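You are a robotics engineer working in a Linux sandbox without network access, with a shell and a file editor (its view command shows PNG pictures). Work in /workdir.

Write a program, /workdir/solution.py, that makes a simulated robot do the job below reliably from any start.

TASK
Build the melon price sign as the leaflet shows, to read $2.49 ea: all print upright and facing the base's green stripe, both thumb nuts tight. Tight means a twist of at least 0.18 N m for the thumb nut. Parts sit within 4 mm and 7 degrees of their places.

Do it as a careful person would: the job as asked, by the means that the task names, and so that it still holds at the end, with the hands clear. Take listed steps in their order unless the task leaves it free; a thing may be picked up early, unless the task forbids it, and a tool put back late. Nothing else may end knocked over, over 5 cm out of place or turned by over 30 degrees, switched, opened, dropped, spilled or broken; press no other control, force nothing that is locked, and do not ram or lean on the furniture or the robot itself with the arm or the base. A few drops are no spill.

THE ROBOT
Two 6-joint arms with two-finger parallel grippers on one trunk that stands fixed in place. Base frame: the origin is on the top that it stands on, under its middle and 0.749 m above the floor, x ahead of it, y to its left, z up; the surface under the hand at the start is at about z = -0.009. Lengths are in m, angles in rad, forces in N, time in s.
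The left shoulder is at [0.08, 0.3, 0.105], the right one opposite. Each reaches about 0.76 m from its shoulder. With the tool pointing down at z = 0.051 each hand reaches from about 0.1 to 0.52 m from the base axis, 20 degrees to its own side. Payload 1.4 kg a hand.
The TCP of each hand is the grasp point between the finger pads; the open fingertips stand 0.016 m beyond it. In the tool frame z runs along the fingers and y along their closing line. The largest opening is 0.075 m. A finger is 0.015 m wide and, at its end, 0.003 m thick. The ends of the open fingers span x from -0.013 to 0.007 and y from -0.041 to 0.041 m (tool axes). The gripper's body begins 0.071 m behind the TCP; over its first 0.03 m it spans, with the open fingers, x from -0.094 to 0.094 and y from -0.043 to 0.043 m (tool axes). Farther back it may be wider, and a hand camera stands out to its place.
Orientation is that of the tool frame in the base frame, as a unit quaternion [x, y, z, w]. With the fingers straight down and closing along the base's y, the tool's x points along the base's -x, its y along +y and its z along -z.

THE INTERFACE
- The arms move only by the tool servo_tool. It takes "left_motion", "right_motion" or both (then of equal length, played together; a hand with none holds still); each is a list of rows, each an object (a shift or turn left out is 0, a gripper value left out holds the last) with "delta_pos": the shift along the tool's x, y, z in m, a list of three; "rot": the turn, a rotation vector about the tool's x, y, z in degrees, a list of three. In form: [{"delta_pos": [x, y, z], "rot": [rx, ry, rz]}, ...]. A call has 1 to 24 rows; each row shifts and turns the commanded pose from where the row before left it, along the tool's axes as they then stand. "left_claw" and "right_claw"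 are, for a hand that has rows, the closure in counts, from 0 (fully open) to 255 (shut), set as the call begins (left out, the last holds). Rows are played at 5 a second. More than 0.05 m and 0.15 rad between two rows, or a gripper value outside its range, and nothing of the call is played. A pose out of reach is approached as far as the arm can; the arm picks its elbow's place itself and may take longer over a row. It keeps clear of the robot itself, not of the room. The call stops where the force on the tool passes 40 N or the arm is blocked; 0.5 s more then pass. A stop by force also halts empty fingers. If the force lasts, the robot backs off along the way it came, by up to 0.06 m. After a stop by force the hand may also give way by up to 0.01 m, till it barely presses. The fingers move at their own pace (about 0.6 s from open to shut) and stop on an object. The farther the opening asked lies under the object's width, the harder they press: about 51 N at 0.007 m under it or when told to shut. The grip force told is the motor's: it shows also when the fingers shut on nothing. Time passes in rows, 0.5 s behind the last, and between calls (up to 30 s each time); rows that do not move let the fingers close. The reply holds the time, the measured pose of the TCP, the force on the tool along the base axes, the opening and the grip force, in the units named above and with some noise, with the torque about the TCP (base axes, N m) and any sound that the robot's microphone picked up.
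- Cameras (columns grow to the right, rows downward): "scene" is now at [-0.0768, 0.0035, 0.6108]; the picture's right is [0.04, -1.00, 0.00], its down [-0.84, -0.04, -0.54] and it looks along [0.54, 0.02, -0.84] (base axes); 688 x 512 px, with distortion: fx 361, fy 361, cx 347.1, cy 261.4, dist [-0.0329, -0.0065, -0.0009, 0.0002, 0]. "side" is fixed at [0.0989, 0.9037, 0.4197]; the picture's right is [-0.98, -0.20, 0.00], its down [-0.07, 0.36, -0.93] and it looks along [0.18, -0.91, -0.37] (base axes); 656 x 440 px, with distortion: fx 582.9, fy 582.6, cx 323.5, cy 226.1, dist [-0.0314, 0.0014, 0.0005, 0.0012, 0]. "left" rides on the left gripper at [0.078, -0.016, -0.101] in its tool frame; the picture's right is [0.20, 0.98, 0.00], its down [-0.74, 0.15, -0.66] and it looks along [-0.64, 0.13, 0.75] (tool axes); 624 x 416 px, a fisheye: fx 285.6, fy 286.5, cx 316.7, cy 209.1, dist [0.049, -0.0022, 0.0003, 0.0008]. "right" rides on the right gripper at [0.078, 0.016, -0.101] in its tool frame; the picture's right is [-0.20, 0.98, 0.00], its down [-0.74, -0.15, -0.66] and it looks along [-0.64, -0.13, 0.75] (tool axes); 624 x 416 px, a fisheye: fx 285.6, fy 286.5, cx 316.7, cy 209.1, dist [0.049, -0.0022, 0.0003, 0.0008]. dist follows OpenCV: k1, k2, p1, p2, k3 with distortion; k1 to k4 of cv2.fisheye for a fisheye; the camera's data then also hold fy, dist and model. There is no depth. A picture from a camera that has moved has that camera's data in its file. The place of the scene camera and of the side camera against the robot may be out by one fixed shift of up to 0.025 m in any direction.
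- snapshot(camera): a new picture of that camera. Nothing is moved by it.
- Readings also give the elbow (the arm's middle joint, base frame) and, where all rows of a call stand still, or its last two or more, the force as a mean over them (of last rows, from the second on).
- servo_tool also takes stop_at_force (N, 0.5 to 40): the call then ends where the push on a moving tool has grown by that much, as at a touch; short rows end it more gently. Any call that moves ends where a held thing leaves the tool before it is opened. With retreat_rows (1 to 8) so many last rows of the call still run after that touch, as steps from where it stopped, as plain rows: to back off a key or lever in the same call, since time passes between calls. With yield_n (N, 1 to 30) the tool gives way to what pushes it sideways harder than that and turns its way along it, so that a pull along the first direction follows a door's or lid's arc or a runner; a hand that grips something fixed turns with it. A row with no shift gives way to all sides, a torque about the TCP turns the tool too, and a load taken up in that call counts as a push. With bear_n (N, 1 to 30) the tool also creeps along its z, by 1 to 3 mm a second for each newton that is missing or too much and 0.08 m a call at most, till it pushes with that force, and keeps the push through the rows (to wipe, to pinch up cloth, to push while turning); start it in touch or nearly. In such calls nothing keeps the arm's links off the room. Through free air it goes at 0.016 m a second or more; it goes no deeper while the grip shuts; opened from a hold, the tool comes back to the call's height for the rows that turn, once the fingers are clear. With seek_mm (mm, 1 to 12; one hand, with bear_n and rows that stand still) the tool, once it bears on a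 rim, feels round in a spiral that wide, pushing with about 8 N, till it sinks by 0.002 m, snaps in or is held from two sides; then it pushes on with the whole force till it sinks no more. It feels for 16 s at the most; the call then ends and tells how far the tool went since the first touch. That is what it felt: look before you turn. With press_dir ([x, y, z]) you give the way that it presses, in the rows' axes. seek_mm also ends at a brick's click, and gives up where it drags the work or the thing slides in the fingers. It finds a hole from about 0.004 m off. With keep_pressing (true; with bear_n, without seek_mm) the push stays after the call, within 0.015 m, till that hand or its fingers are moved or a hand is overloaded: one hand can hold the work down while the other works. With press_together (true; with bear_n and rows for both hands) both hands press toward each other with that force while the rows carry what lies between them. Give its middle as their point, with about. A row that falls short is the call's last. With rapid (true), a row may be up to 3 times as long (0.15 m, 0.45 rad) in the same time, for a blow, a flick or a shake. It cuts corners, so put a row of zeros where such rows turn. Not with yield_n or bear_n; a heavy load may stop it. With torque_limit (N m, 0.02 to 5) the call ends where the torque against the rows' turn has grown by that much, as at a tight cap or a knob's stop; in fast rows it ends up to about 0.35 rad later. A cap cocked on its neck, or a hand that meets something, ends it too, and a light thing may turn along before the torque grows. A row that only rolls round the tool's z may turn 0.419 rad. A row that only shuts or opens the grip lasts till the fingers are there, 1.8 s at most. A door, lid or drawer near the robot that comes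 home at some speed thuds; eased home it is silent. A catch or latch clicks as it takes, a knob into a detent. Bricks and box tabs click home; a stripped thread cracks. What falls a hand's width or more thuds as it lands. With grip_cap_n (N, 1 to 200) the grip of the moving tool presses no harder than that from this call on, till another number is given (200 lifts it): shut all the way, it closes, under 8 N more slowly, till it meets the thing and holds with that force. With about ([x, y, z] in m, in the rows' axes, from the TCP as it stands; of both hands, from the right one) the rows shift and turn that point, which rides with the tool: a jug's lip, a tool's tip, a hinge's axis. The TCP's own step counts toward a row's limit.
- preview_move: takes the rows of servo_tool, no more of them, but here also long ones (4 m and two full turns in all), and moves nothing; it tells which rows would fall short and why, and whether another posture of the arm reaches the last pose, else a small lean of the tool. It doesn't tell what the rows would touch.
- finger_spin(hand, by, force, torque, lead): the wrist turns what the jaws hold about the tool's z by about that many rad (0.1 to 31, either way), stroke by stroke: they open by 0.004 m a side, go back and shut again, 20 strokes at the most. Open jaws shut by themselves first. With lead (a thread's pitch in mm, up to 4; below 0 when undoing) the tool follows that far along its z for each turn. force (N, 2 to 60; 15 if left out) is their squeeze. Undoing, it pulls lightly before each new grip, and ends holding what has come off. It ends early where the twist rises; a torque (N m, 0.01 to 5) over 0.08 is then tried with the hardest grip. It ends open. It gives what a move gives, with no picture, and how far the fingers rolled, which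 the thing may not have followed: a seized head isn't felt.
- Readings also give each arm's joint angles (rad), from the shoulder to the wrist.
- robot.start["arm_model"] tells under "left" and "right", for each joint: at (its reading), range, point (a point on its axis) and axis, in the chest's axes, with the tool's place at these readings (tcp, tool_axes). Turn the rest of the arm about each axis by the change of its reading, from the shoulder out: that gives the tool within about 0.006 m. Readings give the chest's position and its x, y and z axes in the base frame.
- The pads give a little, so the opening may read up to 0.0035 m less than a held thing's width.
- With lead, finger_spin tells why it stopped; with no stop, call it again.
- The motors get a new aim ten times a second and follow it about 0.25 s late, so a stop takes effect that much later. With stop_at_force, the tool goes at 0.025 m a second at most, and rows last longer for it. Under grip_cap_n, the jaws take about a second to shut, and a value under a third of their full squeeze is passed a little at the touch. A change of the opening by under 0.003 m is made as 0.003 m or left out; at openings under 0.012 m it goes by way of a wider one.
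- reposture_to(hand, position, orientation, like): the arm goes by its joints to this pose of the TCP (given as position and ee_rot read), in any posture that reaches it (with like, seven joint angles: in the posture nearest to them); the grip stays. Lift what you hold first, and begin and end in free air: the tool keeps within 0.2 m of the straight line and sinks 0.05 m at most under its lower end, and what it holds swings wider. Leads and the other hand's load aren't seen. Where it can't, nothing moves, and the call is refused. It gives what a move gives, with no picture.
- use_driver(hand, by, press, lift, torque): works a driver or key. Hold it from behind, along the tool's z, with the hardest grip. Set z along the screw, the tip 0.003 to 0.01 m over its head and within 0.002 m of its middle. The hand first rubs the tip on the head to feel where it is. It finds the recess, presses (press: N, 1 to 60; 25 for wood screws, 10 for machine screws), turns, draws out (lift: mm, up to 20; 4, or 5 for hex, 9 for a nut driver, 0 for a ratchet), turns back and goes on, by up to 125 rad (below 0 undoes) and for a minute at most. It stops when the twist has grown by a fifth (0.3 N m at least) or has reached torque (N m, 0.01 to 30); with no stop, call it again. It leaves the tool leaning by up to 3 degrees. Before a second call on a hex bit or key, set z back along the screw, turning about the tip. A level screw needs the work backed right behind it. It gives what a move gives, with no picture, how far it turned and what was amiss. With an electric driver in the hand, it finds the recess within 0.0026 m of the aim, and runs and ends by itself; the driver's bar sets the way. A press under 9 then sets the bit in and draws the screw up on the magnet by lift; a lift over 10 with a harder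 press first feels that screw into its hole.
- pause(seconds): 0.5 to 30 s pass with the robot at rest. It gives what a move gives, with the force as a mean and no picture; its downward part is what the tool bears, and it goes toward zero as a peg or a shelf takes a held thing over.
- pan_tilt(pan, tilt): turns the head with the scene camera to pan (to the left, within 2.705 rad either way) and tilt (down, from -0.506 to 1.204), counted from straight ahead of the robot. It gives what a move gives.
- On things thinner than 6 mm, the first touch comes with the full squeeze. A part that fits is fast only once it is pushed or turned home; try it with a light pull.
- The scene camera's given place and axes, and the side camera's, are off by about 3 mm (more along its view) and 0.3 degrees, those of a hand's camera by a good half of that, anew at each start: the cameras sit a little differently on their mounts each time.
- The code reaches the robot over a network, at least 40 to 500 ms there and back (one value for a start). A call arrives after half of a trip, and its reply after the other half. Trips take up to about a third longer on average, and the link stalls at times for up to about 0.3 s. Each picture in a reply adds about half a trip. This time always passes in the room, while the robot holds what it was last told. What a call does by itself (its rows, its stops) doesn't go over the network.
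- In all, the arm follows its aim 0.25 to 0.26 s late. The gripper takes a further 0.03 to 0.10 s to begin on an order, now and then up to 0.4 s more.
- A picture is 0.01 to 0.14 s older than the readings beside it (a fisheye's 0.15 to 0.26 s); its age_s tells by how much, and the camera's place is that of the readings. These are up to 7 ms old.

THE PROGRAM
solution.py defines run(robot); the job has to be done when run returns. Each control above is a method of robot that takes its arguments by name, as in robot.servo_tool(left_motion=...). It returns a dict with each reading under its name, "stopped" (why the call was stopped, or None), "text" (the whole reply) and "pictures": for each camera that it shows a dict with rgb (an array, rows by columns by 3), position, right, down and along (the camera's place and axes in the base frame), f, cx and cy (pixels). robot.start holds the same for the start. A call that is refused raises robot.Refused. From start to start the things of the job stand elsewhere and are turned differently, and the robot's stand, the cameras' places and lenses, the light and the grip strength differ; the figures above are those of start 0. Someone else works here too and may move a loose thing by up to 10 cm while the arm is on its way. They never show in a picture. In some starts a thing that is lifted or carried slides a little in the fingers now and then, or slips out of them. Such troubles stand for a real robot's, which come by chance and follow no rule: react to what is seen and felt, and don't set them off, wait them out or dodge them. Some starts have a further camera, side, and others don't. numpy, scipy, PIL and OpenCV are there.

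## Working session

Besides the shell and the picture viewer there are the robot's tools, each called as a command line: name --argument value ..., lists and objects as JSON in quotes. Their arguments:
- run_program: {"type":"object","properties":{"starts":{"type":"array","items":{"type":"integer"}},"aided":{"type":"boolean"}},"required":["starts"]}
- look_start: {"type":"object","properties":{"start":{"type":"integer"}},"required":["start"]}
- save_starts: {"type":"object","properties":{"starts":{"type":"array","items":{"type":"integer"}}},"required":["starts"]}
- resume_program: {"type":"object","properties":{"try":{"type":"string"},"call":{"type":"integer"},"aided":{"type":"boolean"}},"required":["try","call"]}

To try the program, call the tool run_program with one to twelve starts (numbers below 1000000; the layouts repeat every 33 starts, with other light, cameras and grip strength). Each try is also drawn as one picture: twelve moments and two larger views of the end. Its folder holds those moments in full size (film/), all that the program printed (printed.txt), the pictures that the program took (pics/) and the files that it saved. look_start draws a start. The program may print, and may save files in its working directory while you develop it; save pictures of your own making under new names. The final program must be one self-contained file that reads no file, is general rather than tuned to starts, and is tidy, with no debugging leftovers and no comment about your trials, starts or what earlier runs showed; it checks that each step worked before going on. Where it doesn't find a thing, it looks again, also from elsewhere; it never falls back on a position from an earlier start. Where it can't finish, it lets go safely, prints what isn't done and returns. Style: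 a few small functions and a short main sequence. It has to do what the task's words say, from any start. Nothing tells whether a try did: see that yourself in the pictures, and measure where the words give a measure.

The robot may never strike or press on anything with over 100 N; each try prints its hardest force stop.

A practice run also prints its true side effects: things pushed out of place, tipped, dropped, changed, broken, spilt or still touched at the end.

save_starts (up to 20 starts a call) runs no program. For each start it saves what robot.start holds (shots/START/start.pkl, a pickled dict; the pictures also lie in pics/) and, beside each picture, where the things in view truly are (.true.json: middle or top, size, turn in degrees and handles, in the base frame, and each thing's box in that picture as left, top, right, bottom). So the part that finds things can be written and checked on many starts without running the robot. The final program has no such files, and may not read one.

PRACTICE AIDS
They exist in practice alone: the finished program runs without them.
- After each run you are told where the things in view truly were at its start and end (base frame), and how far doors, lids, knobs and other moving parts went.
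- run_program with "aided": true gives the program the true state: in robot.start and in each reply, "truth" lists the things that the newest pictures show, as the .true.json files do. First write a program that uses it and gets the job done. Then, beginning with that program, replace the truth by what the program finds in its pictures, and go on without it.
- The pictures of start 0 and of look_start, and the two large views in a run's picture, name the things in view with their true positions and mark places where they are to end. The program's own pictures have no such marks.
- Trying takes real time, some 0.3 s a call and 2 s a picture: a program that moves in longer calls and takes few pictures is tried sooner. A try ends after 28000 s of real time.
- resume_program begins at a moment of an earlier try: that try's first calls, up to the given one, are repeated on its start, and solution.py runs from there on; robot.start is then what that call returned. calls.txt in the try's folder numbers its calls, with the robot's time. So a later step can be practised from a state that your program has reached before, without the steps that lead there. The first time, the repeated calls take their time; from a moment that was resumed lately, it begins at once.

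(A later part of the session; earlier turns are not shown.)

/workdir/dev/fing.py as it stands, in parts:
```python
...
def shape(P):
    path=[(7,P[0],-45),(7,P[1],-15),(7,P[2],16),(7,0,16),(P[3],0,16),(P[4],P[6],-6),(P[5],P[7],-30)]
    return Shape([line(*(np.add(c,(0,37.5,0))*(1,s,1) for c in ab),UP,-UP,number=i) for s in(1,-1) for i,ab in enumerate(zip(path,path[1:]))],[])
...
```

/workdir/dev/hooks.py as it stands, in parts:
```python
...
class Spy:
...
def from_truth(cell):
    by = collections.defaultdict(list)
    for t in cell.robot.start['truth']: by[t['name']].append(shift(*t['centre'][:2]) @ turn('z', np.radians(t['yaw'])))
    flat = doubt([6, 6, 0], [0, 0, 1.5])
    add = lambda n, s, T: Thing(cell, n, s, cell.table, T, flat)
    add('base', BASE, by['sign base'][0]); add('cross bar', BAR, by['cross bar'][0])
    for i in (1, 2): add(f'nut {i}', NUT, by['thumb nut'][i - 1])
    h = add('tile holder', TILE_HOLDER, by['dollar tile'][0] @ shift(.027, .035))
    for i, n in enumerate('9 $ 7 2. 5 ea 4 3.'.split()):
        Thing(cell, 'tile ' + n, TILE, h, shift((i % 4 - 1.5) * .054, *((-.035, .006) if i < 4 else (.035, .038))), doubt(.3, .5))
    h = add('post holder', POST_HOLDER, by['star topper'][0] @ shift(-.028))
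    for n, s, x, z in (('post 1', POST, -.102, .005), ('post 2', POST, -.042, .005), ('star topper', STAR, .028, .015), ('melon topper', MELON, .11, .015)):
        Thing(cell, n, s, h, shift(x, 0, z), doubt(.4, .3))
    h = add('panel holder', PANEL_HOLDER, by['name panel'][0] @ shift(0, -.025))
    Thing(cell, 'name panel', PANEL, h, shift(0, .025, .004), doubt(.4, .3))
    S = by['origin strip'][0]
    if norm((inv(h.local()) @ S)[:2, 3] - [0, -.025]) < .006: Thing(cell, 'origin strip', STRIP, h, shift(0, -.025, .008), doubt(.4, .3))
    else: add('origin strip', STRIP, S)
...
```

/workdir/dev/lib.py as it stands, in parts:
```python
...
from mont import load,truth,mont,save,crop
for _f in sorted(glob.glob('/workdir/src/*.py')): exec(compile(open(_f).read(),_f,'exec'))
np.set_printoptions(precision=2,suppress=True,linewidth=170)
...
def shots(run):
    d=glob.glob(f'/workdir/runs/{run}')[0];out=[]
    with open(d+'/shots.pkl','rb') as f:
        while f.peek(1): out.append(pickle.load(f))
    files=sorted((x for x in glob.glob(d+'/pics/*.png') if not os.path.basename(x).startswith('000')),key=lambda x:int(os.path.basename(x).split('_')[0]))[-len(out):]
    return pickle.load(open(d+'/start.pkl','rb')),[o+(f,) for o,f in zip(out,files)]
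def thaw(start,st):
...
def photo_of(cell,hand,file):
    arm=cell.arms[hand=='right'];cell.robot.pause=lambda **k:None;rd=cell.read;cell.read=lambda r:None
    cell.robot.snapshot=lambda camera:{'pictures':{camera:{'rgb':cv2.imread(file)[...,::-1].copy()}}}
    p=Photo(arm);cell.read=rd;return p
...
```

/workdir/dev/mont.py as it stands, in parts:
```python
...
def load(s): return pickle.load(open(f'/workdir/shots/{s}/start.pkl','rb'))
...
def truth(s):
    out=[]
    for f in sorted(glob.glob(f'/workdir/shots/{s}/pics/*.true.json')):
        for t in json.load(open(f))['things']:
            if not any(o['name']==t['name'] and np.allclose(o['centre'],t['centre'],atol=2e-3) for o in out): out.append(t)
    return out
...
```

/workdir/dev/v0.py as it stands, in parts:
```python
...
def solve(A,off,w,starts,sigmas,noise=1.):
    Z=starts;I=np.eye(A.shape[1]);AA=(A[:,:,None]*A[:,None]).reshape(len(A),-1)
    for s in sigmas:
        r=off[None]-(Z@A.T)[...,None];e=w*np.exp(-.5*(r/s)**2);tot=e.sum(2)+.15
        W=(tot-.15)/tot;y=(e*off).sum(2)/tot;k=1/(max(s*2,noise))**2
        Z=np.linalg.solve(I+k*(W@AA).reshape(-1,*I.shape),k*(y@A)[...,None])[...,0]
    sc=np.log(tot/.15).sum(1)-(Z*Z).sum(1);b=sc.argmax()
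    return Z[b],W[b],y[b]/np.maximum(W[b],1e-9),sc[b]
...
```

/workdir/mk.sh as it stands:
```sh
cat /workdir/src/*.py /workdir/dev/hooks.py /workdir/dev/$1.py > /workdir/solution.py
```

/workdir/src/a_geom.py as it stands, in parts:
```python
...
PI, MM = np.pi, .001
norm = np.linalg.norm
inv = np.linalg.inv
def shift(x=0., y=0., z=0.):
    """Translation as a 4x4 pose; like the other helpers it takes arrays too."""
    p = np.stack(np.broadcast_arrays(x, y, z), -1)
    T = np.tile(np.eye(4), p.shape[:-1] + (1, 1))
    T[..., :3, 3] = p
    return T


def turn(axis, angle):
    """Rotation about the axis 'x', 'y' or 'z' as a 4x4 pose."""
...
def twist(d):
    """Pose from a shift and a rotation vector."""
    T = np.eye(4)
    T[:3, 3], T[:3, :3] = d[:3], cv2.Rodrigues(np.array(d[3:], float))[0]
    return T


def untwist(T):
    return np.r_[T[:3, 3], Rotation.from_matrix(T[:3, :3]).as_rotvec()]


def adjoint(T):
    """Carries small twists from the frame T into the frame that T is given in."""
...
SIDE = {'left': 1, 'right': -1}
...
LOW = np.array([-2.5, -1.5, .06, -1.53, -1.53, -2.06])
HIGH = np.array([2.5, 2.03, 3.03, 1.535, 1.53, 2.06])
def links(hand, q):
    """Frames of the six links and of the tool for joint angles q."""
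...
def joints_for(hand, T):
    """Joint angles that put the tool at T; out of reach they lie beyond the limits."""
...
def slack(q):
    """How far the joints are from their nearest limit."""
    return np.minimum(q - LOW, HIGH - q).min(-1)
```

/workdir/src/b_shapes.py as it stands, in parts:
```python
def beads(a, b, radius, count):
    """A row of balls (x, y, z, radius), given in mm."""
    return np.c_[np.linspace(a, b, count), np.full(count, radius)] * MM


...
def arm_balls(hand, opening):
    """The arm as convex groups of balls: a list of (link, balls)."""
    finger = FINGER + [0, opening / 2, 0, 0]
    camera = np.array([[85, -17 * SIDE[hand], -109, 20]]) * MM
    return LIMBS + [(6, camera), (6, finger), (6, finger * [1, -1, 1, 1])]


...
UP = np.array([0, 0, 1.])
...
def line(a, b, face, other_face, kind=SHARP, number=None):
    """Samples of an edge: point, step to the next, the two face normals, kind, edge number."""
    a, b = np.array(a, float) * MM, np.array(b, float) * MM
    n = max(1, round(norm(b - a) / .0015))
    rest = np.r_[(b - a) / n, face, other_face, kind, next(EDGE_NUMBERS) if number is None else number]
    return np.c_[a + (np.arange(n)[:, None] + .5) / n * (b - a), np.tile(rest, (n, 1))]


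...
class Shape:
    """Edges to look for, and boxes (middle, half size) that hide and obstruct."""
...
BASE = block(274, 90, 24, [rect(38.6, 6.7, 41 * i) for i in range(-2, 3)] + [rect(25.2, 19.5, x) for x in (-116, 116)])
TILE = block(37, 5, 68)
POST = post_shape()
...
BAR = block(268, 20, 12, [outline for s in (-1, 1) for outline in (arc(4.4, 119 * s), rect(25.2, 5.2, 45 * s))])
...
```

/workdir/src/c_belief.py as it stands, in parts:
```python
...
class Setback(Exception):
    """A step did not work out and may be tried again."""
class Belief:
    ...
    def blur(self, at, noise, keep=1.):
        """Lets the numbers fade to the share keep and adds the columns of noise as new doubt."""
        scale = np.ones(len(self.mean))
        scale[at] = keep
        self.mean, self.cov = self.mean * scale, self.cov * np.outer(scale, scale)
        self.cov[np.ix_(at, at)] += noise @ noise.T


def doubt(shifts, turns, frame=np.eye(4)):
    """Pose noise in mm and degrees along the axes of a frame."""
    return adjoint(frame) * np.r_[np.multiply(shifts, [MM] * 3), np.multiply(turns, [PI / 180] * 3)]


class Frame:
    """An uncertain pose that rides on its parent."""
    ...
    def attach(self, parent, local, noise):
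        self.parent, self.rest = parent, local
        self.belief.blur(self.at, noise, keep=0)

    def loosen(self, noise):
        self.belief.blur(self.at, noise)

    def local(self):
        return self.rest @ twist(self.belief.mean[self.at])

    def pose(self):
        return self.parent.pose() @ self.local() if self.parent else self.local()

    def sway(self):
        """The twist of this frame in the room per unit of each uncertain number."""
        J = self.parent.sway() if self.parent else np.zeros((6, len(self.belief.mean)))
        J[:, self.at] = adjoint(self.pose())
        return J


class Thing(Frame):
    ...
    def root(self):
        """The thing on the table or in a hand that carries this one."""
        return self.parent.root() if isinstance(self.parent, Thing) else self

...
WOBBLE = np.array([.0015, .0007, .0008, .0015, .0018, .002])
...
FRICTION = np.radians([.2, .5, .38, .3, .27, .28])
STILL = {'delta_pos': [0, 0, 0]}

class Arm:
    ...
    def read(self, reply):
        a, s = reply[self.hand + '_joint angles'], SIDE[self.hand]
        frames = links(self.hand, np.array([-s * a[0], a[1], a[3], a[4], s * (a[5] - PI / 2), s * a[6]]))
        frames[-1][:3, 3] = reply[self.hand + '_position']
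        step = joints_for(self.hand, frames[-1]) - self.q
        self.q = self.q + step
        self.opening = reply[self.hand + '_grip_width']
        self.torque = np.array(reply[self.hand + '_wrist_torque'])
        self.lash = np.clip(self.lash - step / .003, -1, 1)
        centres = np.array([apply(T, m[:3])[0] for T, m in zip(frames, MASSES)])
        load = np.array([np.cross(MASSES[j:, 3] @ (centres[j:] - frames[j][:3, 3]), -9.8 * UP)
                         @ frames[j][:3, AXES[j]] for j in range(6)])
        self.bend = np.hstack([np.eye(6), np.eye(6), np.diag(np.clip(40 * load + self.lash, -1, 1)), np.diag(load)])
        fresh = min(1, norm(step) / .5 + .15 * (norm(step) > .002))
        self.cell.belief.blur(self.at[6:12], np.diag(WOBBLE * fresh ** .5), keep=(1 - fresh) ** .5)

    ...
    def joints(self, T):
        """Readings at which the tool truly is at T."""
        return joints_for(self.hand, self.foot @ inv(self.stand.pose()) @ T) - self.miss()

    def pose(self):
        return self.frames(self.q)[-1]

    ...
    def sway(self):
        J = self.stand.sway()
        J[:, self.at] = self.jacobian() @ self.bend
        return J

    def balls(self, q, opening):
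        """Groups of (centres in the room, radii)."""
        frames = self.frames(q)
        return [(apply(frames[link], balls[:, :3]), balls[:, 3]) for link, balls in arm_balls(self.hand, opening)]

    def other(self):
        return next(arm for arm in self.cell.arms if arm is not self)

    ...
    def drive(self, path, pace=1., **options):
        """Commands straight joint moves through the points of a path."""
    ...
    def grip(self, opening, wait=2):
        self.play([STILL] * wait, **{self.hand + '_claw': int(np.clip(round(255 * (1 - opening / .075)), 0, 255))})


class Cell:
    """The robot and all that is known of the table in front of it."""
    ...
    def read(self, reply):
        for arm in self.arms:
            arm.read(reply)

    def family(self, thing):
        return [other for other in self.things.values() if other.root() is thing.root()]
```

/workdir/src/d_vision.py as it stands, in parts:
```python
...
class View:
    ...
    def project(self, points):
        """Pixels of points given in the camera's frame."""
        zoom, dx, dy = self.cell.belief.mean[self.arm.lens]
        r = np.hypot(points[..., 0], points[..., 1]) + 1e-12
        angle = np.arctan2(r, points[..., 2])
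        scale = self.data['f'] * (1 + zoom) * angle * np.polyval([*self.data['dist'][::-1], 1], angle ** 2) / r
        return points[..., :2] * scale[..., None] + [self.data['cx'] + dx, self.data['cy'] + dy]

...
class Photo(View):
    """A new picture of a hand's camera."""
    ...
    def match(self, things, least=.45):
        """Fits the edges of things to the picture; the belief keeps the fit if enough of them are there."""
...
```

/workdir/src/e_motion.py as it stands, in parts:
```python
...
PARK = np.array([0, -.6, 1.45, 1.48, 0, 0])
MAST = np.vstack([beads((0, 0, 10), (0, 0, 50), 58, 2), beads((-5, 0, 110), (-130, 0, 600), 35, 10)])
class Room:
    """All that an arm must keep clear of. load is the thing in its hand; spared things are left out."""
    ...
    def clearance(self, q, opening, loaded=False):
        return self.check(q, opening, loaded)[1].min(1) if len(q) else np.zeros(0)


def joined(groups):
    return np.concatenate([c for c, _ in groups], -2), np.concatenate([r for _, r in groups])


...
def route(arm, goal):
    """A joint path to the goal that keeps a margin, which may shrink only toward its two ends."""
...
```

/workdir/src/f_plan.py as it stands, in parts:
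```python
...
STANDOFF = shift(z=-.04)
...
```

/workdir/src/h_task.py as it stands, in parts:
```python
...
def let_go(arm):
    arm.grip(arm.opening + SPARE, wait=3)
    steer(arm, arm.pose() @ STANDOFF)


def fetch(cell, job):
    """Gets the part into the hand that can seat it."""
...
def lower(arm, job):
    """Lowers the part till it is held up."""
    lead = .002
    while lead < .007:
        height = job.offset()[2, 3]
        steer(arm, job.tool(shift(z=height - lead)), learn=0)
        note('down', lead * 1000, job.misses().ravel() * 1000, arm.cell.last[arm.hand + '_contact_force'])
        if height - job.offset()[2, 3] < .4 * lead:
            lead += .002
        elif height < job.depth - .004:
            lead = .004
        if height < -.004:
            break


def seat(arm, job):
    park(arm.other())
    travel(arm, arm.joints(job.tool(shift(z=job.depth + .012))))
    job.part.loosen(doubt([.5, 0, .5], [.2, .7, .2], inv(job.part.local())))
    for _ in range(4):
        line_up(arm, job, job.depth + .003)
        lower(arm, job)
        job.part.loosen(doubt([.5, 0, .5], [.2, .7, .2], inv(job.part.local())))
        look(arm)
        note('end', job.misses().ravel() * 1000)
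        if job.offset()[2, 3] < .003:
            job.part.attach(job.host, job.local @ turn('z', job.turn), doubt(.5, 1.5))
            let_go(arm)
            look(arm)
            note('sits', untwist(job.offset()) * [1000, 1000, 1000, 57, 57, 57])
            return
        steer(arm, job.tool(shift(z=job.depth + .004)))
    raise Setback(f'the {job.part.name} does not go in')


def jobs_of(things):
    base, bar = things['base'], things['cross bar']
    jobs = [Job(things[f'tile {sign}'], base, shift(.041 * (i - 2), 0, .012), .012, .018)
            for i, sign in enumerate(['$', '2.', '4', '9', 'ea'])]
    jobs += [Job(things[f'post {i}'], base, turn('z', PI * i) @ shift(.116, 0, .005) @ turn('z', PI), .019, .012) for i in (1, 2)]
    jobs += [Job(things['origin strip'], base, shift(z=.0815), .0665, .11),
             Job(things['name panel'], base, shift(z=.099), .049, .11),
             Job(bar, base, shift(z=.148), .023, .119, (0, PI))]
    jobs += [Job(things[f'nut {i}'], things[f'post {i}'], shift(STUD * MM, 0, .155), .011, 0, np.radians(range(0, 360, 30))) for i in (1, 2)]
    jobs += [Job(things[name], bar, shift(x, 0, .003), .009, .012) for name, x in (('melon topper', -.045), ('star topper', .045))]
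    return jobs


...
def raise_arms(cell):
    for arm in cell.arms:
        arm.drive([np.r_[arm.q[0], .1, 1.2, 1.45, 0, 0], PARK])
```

View /workdir/view/g.png

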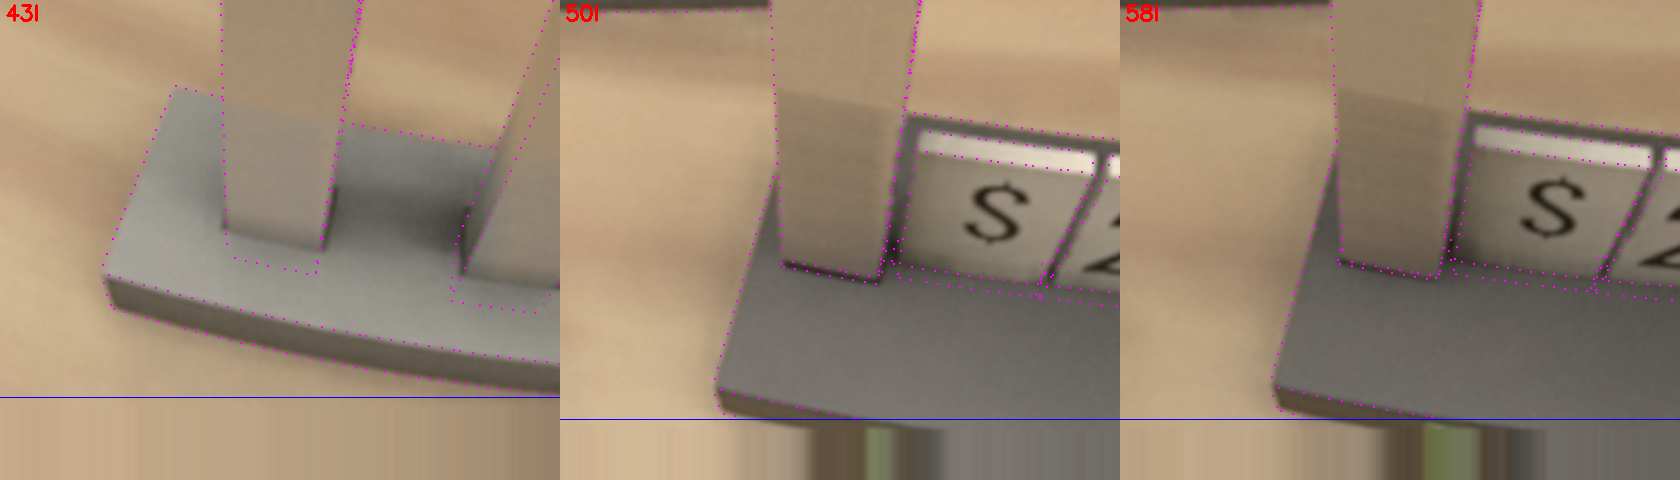

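```bash
cd /workdir/dev; cat > ed.py <<'E'
#!/usr/bin/env python3
"""Patch tool. Blocks:  @@ k sub|all / old / == / new ;  @@ k span / start / == / end-or-empty / == / new ;  @@ k add / text"""
import glob,sys,re
text=sys.stdin.read();open('/tmp/last.patch','w').write(text)
for block in re.split(r'^@@ ',text,flags=re.M)[1:]:
    head,_,body=block.partition('\n');k,op=head.split()
    f=glob.glob(f'/workdir/src/{k}_*.py')[0] if len(k)==1 else '/workdir/dev/'+k
    s=open(f).read();P=re.split(r'^==\n',body,flags=re.M);Q=[p[:-1] for p in P]
    if op=='add': s+=body
    elif s.count(Q[0])==0 or (s.count(Q[0])>1 and op!='all'): print('FAILED',s.count(Q[0]),head,Q[0][:80]);continue
    elif op in('sub','all'): s=s.replace(Q[0],Q[1])
    else:
        i=s.index(Q[0]);j=s.find(Q[1],i+1) if Q[1] else len(s)
        if j<0: print('FAILED end',head,Q[1]);continue
        gap=re.search(r'\n*$',s[i:j]).group() if Q[1] else '\n'
        s=s[:i]+(P[2].rstrip('\n')+gap if P[2].strip() else '')+s[j:]
    open(f,'w').write(s)
for f in glob.glob('/workdir/src/*.py'): compile(open(f).read(),f,'exec')
E
chmod +x ed.py; cp ed.py /workdir/ed; /workdir/ed <<'E'
@@ b span
def finger_balls
==
LIMBS =
==
def finger_balls(depths):
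    """Balls that fill a finger at these distances from its tip."""
    radii = np.interp(depths, [0, 31, 61], [1.4, 4.5, 11])
    return np.vstack([beads((7 - r, r, 16 - d), (1.3 * r - 5 - .88 * d, r, 16 - d), r, 2 + (d > 10))
                      for d, r in zip(depths, radii)])


FINGER = [finger_balls([1.5, 7, 13, 21, 31]),
          np.vstack([finger_balls([32, 44, 58]), beads((-6, 15, -57), (-82, 14, -61), 15, 4)])]
@@ b span
    finger = FINGER +
==
# ----
==
    camera = np.array([[85, -17 * SIDE[hand], -109, 20]]) * MM
    return LIMBS + [(6, camera)] + [(6, (balls + [0, opening / 2, 0, 0]) * [1, s, 1, 1]) for balls in FINGER for s in (1, -1)]
@@ b sub
STUD = -2.5
==
FINGER_OUTLINE = np.array([(7, 59.2, -45), (7, 46.4, -15), (7, 40, 16), (7, 37.5, 16), (-4.9, 37.5, 16),
                           (-23.8, 37.8, -6), (-45.7, 39.5, -30)])
OPEN_FINGERS = Shape([line(a * [1, s, 1], b * [1, s, 1], UP, -UP)
                      for a, b in zip(FINGER_OUTLINE, FINGER_OUTLINE[1:]) for s in (1, -1)], [])
STUD = -2.5
@@ f sub
arm_balls('left', 0)[:-2]
==
arm_balls('left', 0)[:-4]
@@ c span
        fresh = min(1
==
    def miss
==
        fresh = min(1, norm(step) / .5)
        self.cell.belief.blur(self.at[6:12], np.diag(WOBBLE) * (fresh + .2 * (norm(step) > .001)) ** .5, (1 - fresh) ** .5)
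@@ d span
def hidden(
==
class View
==
def hidden(eye, points, thing, own):
    """Which points the thing hides from the eye; own marks those that lie on the thing itself."""
    found = np.zeros(len(points), bool)
    for T, half in thing.solids():
        origin, rays = (eye - T[:3, 3]) @ T[:3, :3], (points - eye) @ T[:3, :3] + 1e-12
        a, b = (-half + 2e-4 - origin) / rays, (half - 2e-4 - origin) / rays
        enter, leave = np.minimum(a, b).max(1), np.maximum(a, b).min(1)
        found |= (0 < enter) & (enter < leave) & (np.where(own, leave, enter) < 1)
    return found
@@ d span
        solids = [solid for
==
        return found[:, 3:5]
==
        for thing in self.cell.things.values():
            if len(found):
                found = found[~hidden(eye, found[:, :3], thing, thing in things and found[:, 9] == things.index(thing))]
@@ d sub
np.ones((7, 7), np.uint8))
==
np.ones((5, 5), np.uint8))
@@ d sub
self.project(points).astype(np.int32)
==
self.project(points).round().astype(np.int32)
@@ d sub
def edges(self, things, spacing=4):
==
def edges(self, things):
@@ d sub
np.minimum(length / spacing, 1)
==
np.minimum(length / (2 if thing.parent in self.cell.arms else 4), 1)
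@@ d span
    def match_all(self):
==
def look
==
    def match_loosely(self, thing, things, noise):
        """Like match, but lets the thing have moved by the noise where that explains clearly more edges."""
        belief, outcomes = self.cell.belief, []
        prior = belief.mean, belief.cov
        for handicap in (0, 3):
            belief.mean, belief.cov = prior
            thing.loosen(noise * bool(handicap))
            share = self.match(things)
            count = sum(self.expected[t] for t in things)
            missing = (1 - share) * count * (1.3 if handicap else 1) + handicap
            if not handicap or (share > .6 and count > .7 * outcomes[0][1]):
                outcomes.append((missing, count, belief.mean, belief.cov, self.expected.copy(), self.found.copy()))
            if missing < 4 or count < 25:
                break
        _, _, belief.mean, belief.cov, self.expected, self.found = min(outcomes, key=lambda outcome: outcome[0])
        if len(outcomes) > 1 and outcomes[1][0] < outcomes[0][0]:
            note('   moved', thing.name, np.array([o[:2] for o in outcomes]).ravel(), 1000 * (belief.mean - prior[0])[thing.at])

    def match_all(self):
        roots = [thing for thing in self.cell.things.values() if thing.root() is thing]
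        sizes = {thing: len(self.edges(self.cell.family(thing))[0]) for thing in roots}
        for thing in sorted(filter(sizes.get, roots), key=sizes.get, reverse=True):
            if thing.parent in self.cell.arms:
                self.match_loosely(thing, [thing], doubt([3, .2, 3], [.7, 4, .7], inv(thing.local())))
            else:
                self.match(self.cell.family(thing))
        return self
@@ e sub
def __init__(self, arm, spared=(), alone=False):
==
def __init__(self, arm, spared=(), postures=None):
@@ e sub
load is the thing in its hand; spared things are left out.
==
Spared things are left out; postures are those of the other arm.
@@ e span
        self.posts = np.vstack
==
    def gaps
==
        groups = other.balls(other.q, 0)[:1]
        groups += [group for q in ([other.q] if postures is None else postures) for group in other.balls(q, other.opening)]
        self.posts = np.vstack([MAST, np.column_stack(joined(groups))])
@@ e span
def travel(arm, q)
==
def park
==
def travel(arm, q):
    path = [arm.q] + route(arm, np.clip(q, LOW, HIGH))
    arm.bias *= .3
    arm.drive(path[1:-1] + [np.clip(path[-1] + lead(arm, path[-1] - path[-2]), LOW, HIGH)])


def lead(arm, step):
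    """How far the command must run ahead for the joints to make this step against their friction."""
    return FRICTION * np.clip(step / .002, -1, 1) + arm.bias
@@ e span
def steer(
==
def settle
==
def steer(arm, T, pace=.4):
    """Moves the tool in a straight line to a pose close by."""
    move, ahead = untwist(inv(arm.pose()) @ T), lead(arm, arm.joints(T) - arm.q)
    shares = np.linspace(0, 1, int(max(norm(move[:3]) / .015, norm(move[3:]) / .13)) + 2)[1:]
    arm.drive([np.clip(arm.joints(arm.pose() @ twist(move * u)) + ahead, LOW, HIGH) for u in shares], pace)


def learn(arm, T, gain=.4):
    """Remembers by how much the joints fell short of the tool pose T."""
    arm.bias = np.clip(arm.bias + gain * (arm.joints(T) - arm.q), -.015, .015)
@@ e sub
        steer(arm, target())
==
        steer(arm, target())
        learn(arm, target())
@@ f sub
alone=True
==
postures=[]
@@ h all
alone=True
==
postures=[]
@@ h all
[part], True)
==
[part], [])
@@ f sub
job.depth + .012
==
job.depth + job.rise
@@ f add


def viewpoints(arm, focus, postures=None):
    """Readings at which the arm is well clear and its camera has the point in view."""
    random, count = arm.cell.random, 6000
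    cameras = np.tile(np.eye(4), (count, 1, 1))
    cameras[:, :3, :3] = Rotation.from_quat(random.normal(size=(count, 4))).as_matrix()
    aside = turn('y', random.uniform(-.6, .6, count)) @ turn('x', random.uniform(-.5, -.1, count))
    q = arm.joints(shift(*focus) @ cameras @ shift(z=-random.uniform(.14, .36, count)) @ aside @ inv(arm.camera.local()))
    q = q[(slack(q) > .08) & (np.abs(q[:, 4]) < 1.2) & (q[:, 2] > .5)]
    return q[Room(arm, postures=postures).clearance(q, .075) > .025]


def doubt_after(arm, q, things, wanted):
    """Variance left in the wanted combinations of numbers after a picture of things from the readings q."""
    here, arm.q = arm.q, q
    *_, numbers, _, H = View(arm).edges(things)
    arm.q = here
    cov = 9 * arm.cell.belief.cov + 1e-7 * np.eye(H.shape[1])
    information = inv(cov) + H.T / (.2 + .06 * np.bincount(numbers)[numbers]) @ H
    return np.trace(wanted @ np.linalg.solve(information, wanted.T))


def take_view(arm, things, focus, wanted, postures=None):
    """Moves the empty hand to where its camera tells most about the wanted numbers."""
    choices = viewpoints(arm, focus, postures)[:60]
    if not len(choices):
        raise Setback(f'no view of the {things[0].name}')
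    arm.grip(.075, wait=1)
    travel(arm, min(choices, key=lambda q: doubt_after(arm, q, things, wanted)))


def point_sway(frame, point):
    """How a point of the room that rides on the frame shifts with the uncertain numbers."""
    return (adjoint(shift(*-point)) @ frame.sway())[:3]
@@ h span
class Job:
==
SURVEY = 
==
class Job:
    """A part and its way in: marks are where its two ends enter, as (thing, x, z); depth is how far it then sinks."""

    def __init__(self, part, marks, half, depth, rise=.02, turns=(0,)):
        self.part, self.marks, self.half, self.depth, self.rise, self.turns = part, marks, half, depth, rise, turns
        self.turn, self.long, self.cameras = 0, half > .1, []

    def mouth(self, end=0):
        """The frame where the end -1 or 1 of the part, or its middle, enters."""
        frames = [host.pose() @ shift(x, 0, z) for host, x, z in self.marks]
        a, b = (T[:3, 3] for T in frames)
        y = np.cross(frames[0][:3, 2] + frames[1][:3, 2], b - a)
        axes = np.transpose([b - a, y, np.cross(b - a, y)])
        T = shift(*(a + b + end * (b - a)) / 2)
        T[:3, :3] = axes / norm(axes, axis=0)
        return T

    def seat(self):
        return self.mouth() @ shift(z=-self.depth)

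    def foot(self, end=0):
        return turn('z', -self.turn) @ shift(end * self.half)

    def miss(self, end=0):
        """Where that end of the part is against its mouth."""
        return (inv(self.mouth(end)) @ self.part.pose() @ self.foot(end))[:3, 3]

    def tool(self, offset, end=0):
        """The tool pose that holds that end at an offset from its mouth."""
        return self.mouth(end) @ offset @ inv(self.part.local() @ self.foot(end))


def watch(job):
    """Looks at the part and its seat, both of which may have given a little."""
    arm = job.part.parent
    job.part.loosen(doubt([.1, 0, .1], [.05, .3 if job.long else .1, .05], inv(job.part.local())))
    shake(arm.cell)
    for camera in job.cameras:
        look(camera)
    note('   ..', job.miss(-1) * 1000, job.miss(1) * 1000, arm.cell.last[arm.hand + '_contact_force'], 'sd',
         1000 * np.sqrt(np.diag((lambda Q: Q @ arm.cell.belief.cov @ Q.T)(wanted(job)))))


def shake(cell):
    """The parts of the sign sit loosely and may have rocked."""
    for thing in cell.family(cell.things['base']):
        thing.loosen(doubt([.05, .05, 0], [0, 0, .02]) if thing.shape is BASE else
                     doubt(.05, [1 if thing.shape is TILE else .2, .2 if thing.shape is POST else .05, .05]))


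def wanted(job):
    rows = []
    for end, (host, _, _) in zip((-1, 1), job.marks):
        point = job.mouth(end)[:3, 3]
        rows.append(job.mouth()[:3, :3].T @ (point_sway(job.part, point) - point_sway(host, point)))
    return np.vstack(rows)


def call_watcher(arm, job):
    """Brings the other camera to watch the part go in."""
    postures = [arm.q] + [arm.joints(job.tool(shift(z=z)) @ back) for z in (0, -job.depth) for back in (np.eye(4), STANDOFF)]
    things = [job.part] + arm.cell.family(job.marks[0][0])
    take_view(arm.other(), things, job.mouth()[:3, 3], wanted(job) * np.tile([.7, 1, .5], 2)[:, None], postures)
    job.cameras = [arm, arm.other()]


def enter(arm, job, end=0, slant=np.eye(4)):
    """Lines an end of the part up over its mouth and lowers it; tells whether it went in."""
    def hover(height):
        steer(arm, job.tool(shift(z=height) @ slant, end))
        learn(arm, job.tool(shift(z=height if height > .002 else job.miss(end)[2]) @ slant, end))

    def astray():
        return max(np.abs((job.miss(e) - slant[:3, 3])[:2] * [.4 if end else 1, 1]).max() for e in ([end] if end else [-1, 1]))

    for attempt in range(4):
        for _ in range(3):
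            hover(.003)
            if astray() < .0005:
                break
        watch(job)
        if astray() < .0006:
            break
    height = min(job.miss(end)[2], .003)
    while job.miss(end)[2] > -.003:
        if job.miss(end)[2] - height > (.004 if end else .007):
            return False
        height -= .002
        note('down', height * 1000)
        hover(height)
        watch(job)
    return True


def push_home(arm, job):
    height = job.miss()[2]
    while job.miss()[2] - height < .007 and height > -job.depth - .012:
        height = min(height, job.miss()[2]) - (.012 if height > .02 - job.depth else .004)
        steer(arm, job.tool(shift(z=height)), pace=.15)
        note('push', height * 1000, job.miss() * 1000)
        if job.long:
            watch(job)
    watch(job)
    return job.miss()[2] < .003 - job.depth


def bring(arm, job):
    park(arm.other())
    travel(arm, arm.joints(job.tool(shift(z=job.rise))))
    job.cameras = [arm]
    watch(job)
    settle(arm, lambda: job.tool(shift(z=job.rise)), .002)
    first = int(np.sign((inv(job.mouth()) @ arm.camera.pose())[0, 3]))
    steps = [(end, shift(-.002 * end * (job.part.shape is not BAR)) @ turn('y', .052 * first)) for end in (first, -first)]
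    steps = steps if job.long else [(0, np.eye(4))]
    steer(arm, job.tool(shift(z=.009) @ steps[0][1], steps[0][0]), pace=.2)
    call_watcher(arm, job)
    watch(job)
    return steps


def seat(arm, job):
    for step in bring(arm, job):
        note('STEP', step[:1])
        if not any(enter(arm, job, *step) for _ in range(4)):
            raise Setback(f'the {job.part.name} does not go in')
    if not push_home(arm, job):
        raise Setback(f'the {job.part.name} sticks')
    host = job.marks[0][0].root() if job.long else job.marks[0][0]
    job.part.attach(host, inv(host.pose()) @ job.seat() @ turn('z', job.turn), doubt(1, 1))
    let_go(arm)
    for _ in range(9):
        shake(arm.cell)
    for camera in job.cameras:
        look(camera)
    note('SITS', job.miss(-1) * 1000, job.miss(1) * 1000)


def jobs_of(things):
    base, bar, posts = things['base'], things['cross bar'], [things['post 1'], things['post 2']]

    def into(name, host, x, half, depth, **options):
        return Job(things[name], [(host, x + end * half, host.shape.size[2]) for end in (-1, 1)], abs(half), depth, **options)

    jobs = [into(f'tile {sign}', base, .041 * (i - 2), .018, .012, rise=.07) for i, sign in enumerate(['$', '2.', '4', '9', 'ea'])]
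    jobs += [into('post 1', base, -.116, .012, .019, rise=.07), into('post 2', base, .116, -.012, .019, rise=.07)]
    jobs += [Job(things[name], [(post, .0057, .143) for post in posts], .1103, depth, rise=.03)
             for name, depth in (('origin strip', .0665), ('name panel', .049))]
    jobs += [Job(bar, [(post, STUD * MM, .166) for post in posts], .119, .023, turns=(0, PI))]
    jobs += [Job(things[f'nut {i + 1}'], [(post, STUD * MM + x, .166) for x in (-MM, MM)], MM, .011,
                 turns=np.radians(range(0, 360, 30))) for i, post in enumerate(posts)]
    return jobs + [into('melon topper', bar, -.045, .012, .009), into('star topper', bar, .045, .012, .009)]
@@ h add


def calibrate_camera(arm):
    """Places the camera against its own open fingers."""
    photo, fingers = Photo(arm), Frame(arm.cell.belief, arm, np.eye(4), doubt(.2, .2))
    photo.limit[:], fingers.shape = 9, OPEN_FINGERS
    photo.match([fingers], least=.6)
@@ hooks.py sub
    from_truth(cell); raise_arms(cell)
==
    [calibrate_camera(a) for a in cell.arms]; from_truth(cell); raise_arms(cell)
@@ hooks.py sub
                ok, png = cv2.imencode('.png', r['pictures'][kw['camera']]['rgb'])

==

@@ hooks.py add
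def resume(robot, run, pic):
    """Goes on from the belief saved with a picture of an earlier try."""
    f = open(f'/workdir/runs/{run}/shots.pkl', 'rb')
    for _ in range(pic): _, st, _ = pickle.load(f)
    now = robot.start; spy = Spy(robot); spy.start = pickle.load(open(f'/workdir/runs/{run}/start.pkl', 'rb')); pickle.dump(spy.start, open('start.pkl', 'wb'))
    cell = Cell(spy); by = {a.hand: a for a in cell.arms}; by['table'] = cell.table; spy.calls = st['calls']
    for n, s, p, rest, at in st['things']: by[n] = Thing(cell, n, globals()[s], None, rest, doubt(0, 0)); by[n].at = at
    for n, s, p, rest, at in st['things']: by[n].parent = by[p]
    for a, d in zip(cell.arms, st['arms']): a.__dict__.update(d); a.camera.rest = d['mount']
    cell.belief.mean, cell.belief.cov = st['mean'], st['cov']; cell.read(robot.pause(seconds=.5))
    return cell
@@ lib.py sub
class Fake:
==
def note(*a): pass
class Fake:
E
cat > dry.py <<'E'
"""Kinematic dry run: ideal arm, no pictures."""
from lib import *
import traceback
os.chdir('/tmp');exec(open('/workdir/dev/hooks.py').read())
class Sim:
    class Refused(Exception): pass
    def __init__(s,n):
        s.start=load(n);s.start['truth']=truth(n);c=Cell(Fake(n));s.T={a.hand:a.aim for a in c.arms};s.w={h:.075 for h in SIDE};s.t=0;s.calls=0;s.q={a.hand:a.q for a in c.arms}
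    def reply(s):
        r=dict(stopped=None,time=s.t,text='');s.calls+=1
        for h in SIDE:
            c=joints_for(h,s.T[h]);q=s.q[h]=np.clip(s.q[h],c-FRICTION*.8,c+FRICTION*.8);k=SIDE[h]
            r.update({h+'_joint angles':[-k*q[0],q[1],0,q[2],q[3],k*q[4]+PI/2,k*q[5]],h+'_position':links(h,q)[-1][:3,3],h+'_grip_width':s.w[h],h+'_wrist_torque':[0,0,0],h+'_contact_force':[0,0,0]})
        return r
    def pause(s,seconds): s.t+=seconds;return s.reply()
    def servo_tool(s,**k):
        for h in SIDE:
            for r in k.get(h+'_motion',[]):
                assert norm(r['delta_pos'])<=.05 and np.radians(norm(r.get('rot',0)))<=.15,r
                s.T[h]=s.T[h]@twist(np.r_[r['delta_pos'],np.radians(r.get('rot',[0,0,0]))]);s.t+=.2
            if h+'_claw' in k: s.w[h]=.075*(1-k[h+'_claw']/255) or s.width
        s.t+=.7;return s.reply()
class Blind(View):
    def __init__(s,arm): s.arm,s.cell=arm,arm.cell;s.expected=collections.defaultdict(lambda:50);s.found=s.expected;arm.cell.robot.t+=.8
    def share(s,t): return 1
look=lambda arm,*a,**k:Blind(arm)
_th=take_hold
def take_hold(arm,part,grasp,width): arm.cell.robot.width=width;return _th(arm,part,grasp,width)
def push_home(arm,job): steer(arm,job.tool(shift(z=-job.depth)));return True
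def note(*a):
    if a[0]=='PLAN' and cell.things[a[1]].parent not in cell.arms: print(a[1].replace('tile ','').replace(' ','')[:5]+':'+'>'.join(h[0]+str(t) for h,_,t in a[4]),end=' ',flush=True)
for n in eval(sys.argv[1]):
    t=time.time();cell=Cell(Sim(n));cell.read(cell.robot.start);from_truth(cell);raise_arms(cell);print(n,end=' ')
    for job in jobs_of(cell.things):
        try: seat(fetch(cell,job),job)
        except Setback as e:
            print('\n   !!',job.part.name,e,[f.name for f in traceback.extract_tb(e.__traceback__)[1:]]);b=cell.things['base'];job.part.attach(b,inv(b.pose())@job.seat(),doubt(1,1))
            for a in cell.arms: a.drive([PARK])
    print('sim %d s, cpu %d s'%(cell.robot.t,time.time()-t))
E
python3 dry.py [20,0]
```

```text
20 Traceback (most recent call last):
  File "/workdir/dev/dry.py", line 35, in <module>
    try: seat(fetch(cell,job),job)
              ~~~~~^^^^^^^^^^
  File "/workdir/src/h_task.py", line 65, in fetch
    pick(chain[0][0], job.part, *chain[0][1:])
    ~~~~^^^^^^^^^^^^^^^^^^^^^^^^^^^^^^^^^^^^^^
  File "/workdir/src/h_task.py", line 26, in pick
    take_hold(arm, part, grasp, width)
    ~~~~~~~~~^^^^^^^^^^^^^^^^^^^^^^^^^
  File "/workdir/src/h_task.py", line 8, in take_hold
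    look(arm)
    ~~~~^^^^^
  File "/workdir/src/d_vision.py", line 198, in look
    return Photo(arm).match_all()
           ~~~~~^^^^^
  File "/workdir/src/d_vision.py", line 109, in __init__
    self.rgb = arm.cell.robot.snapshot(camera=arm.hand)['pictures'][arm.hand]['rgb']
               ^^^^^^^^^^^^^^^^^^^^^^^
AttributeError: 'Sim' object has no attribute 'snapshot'
```

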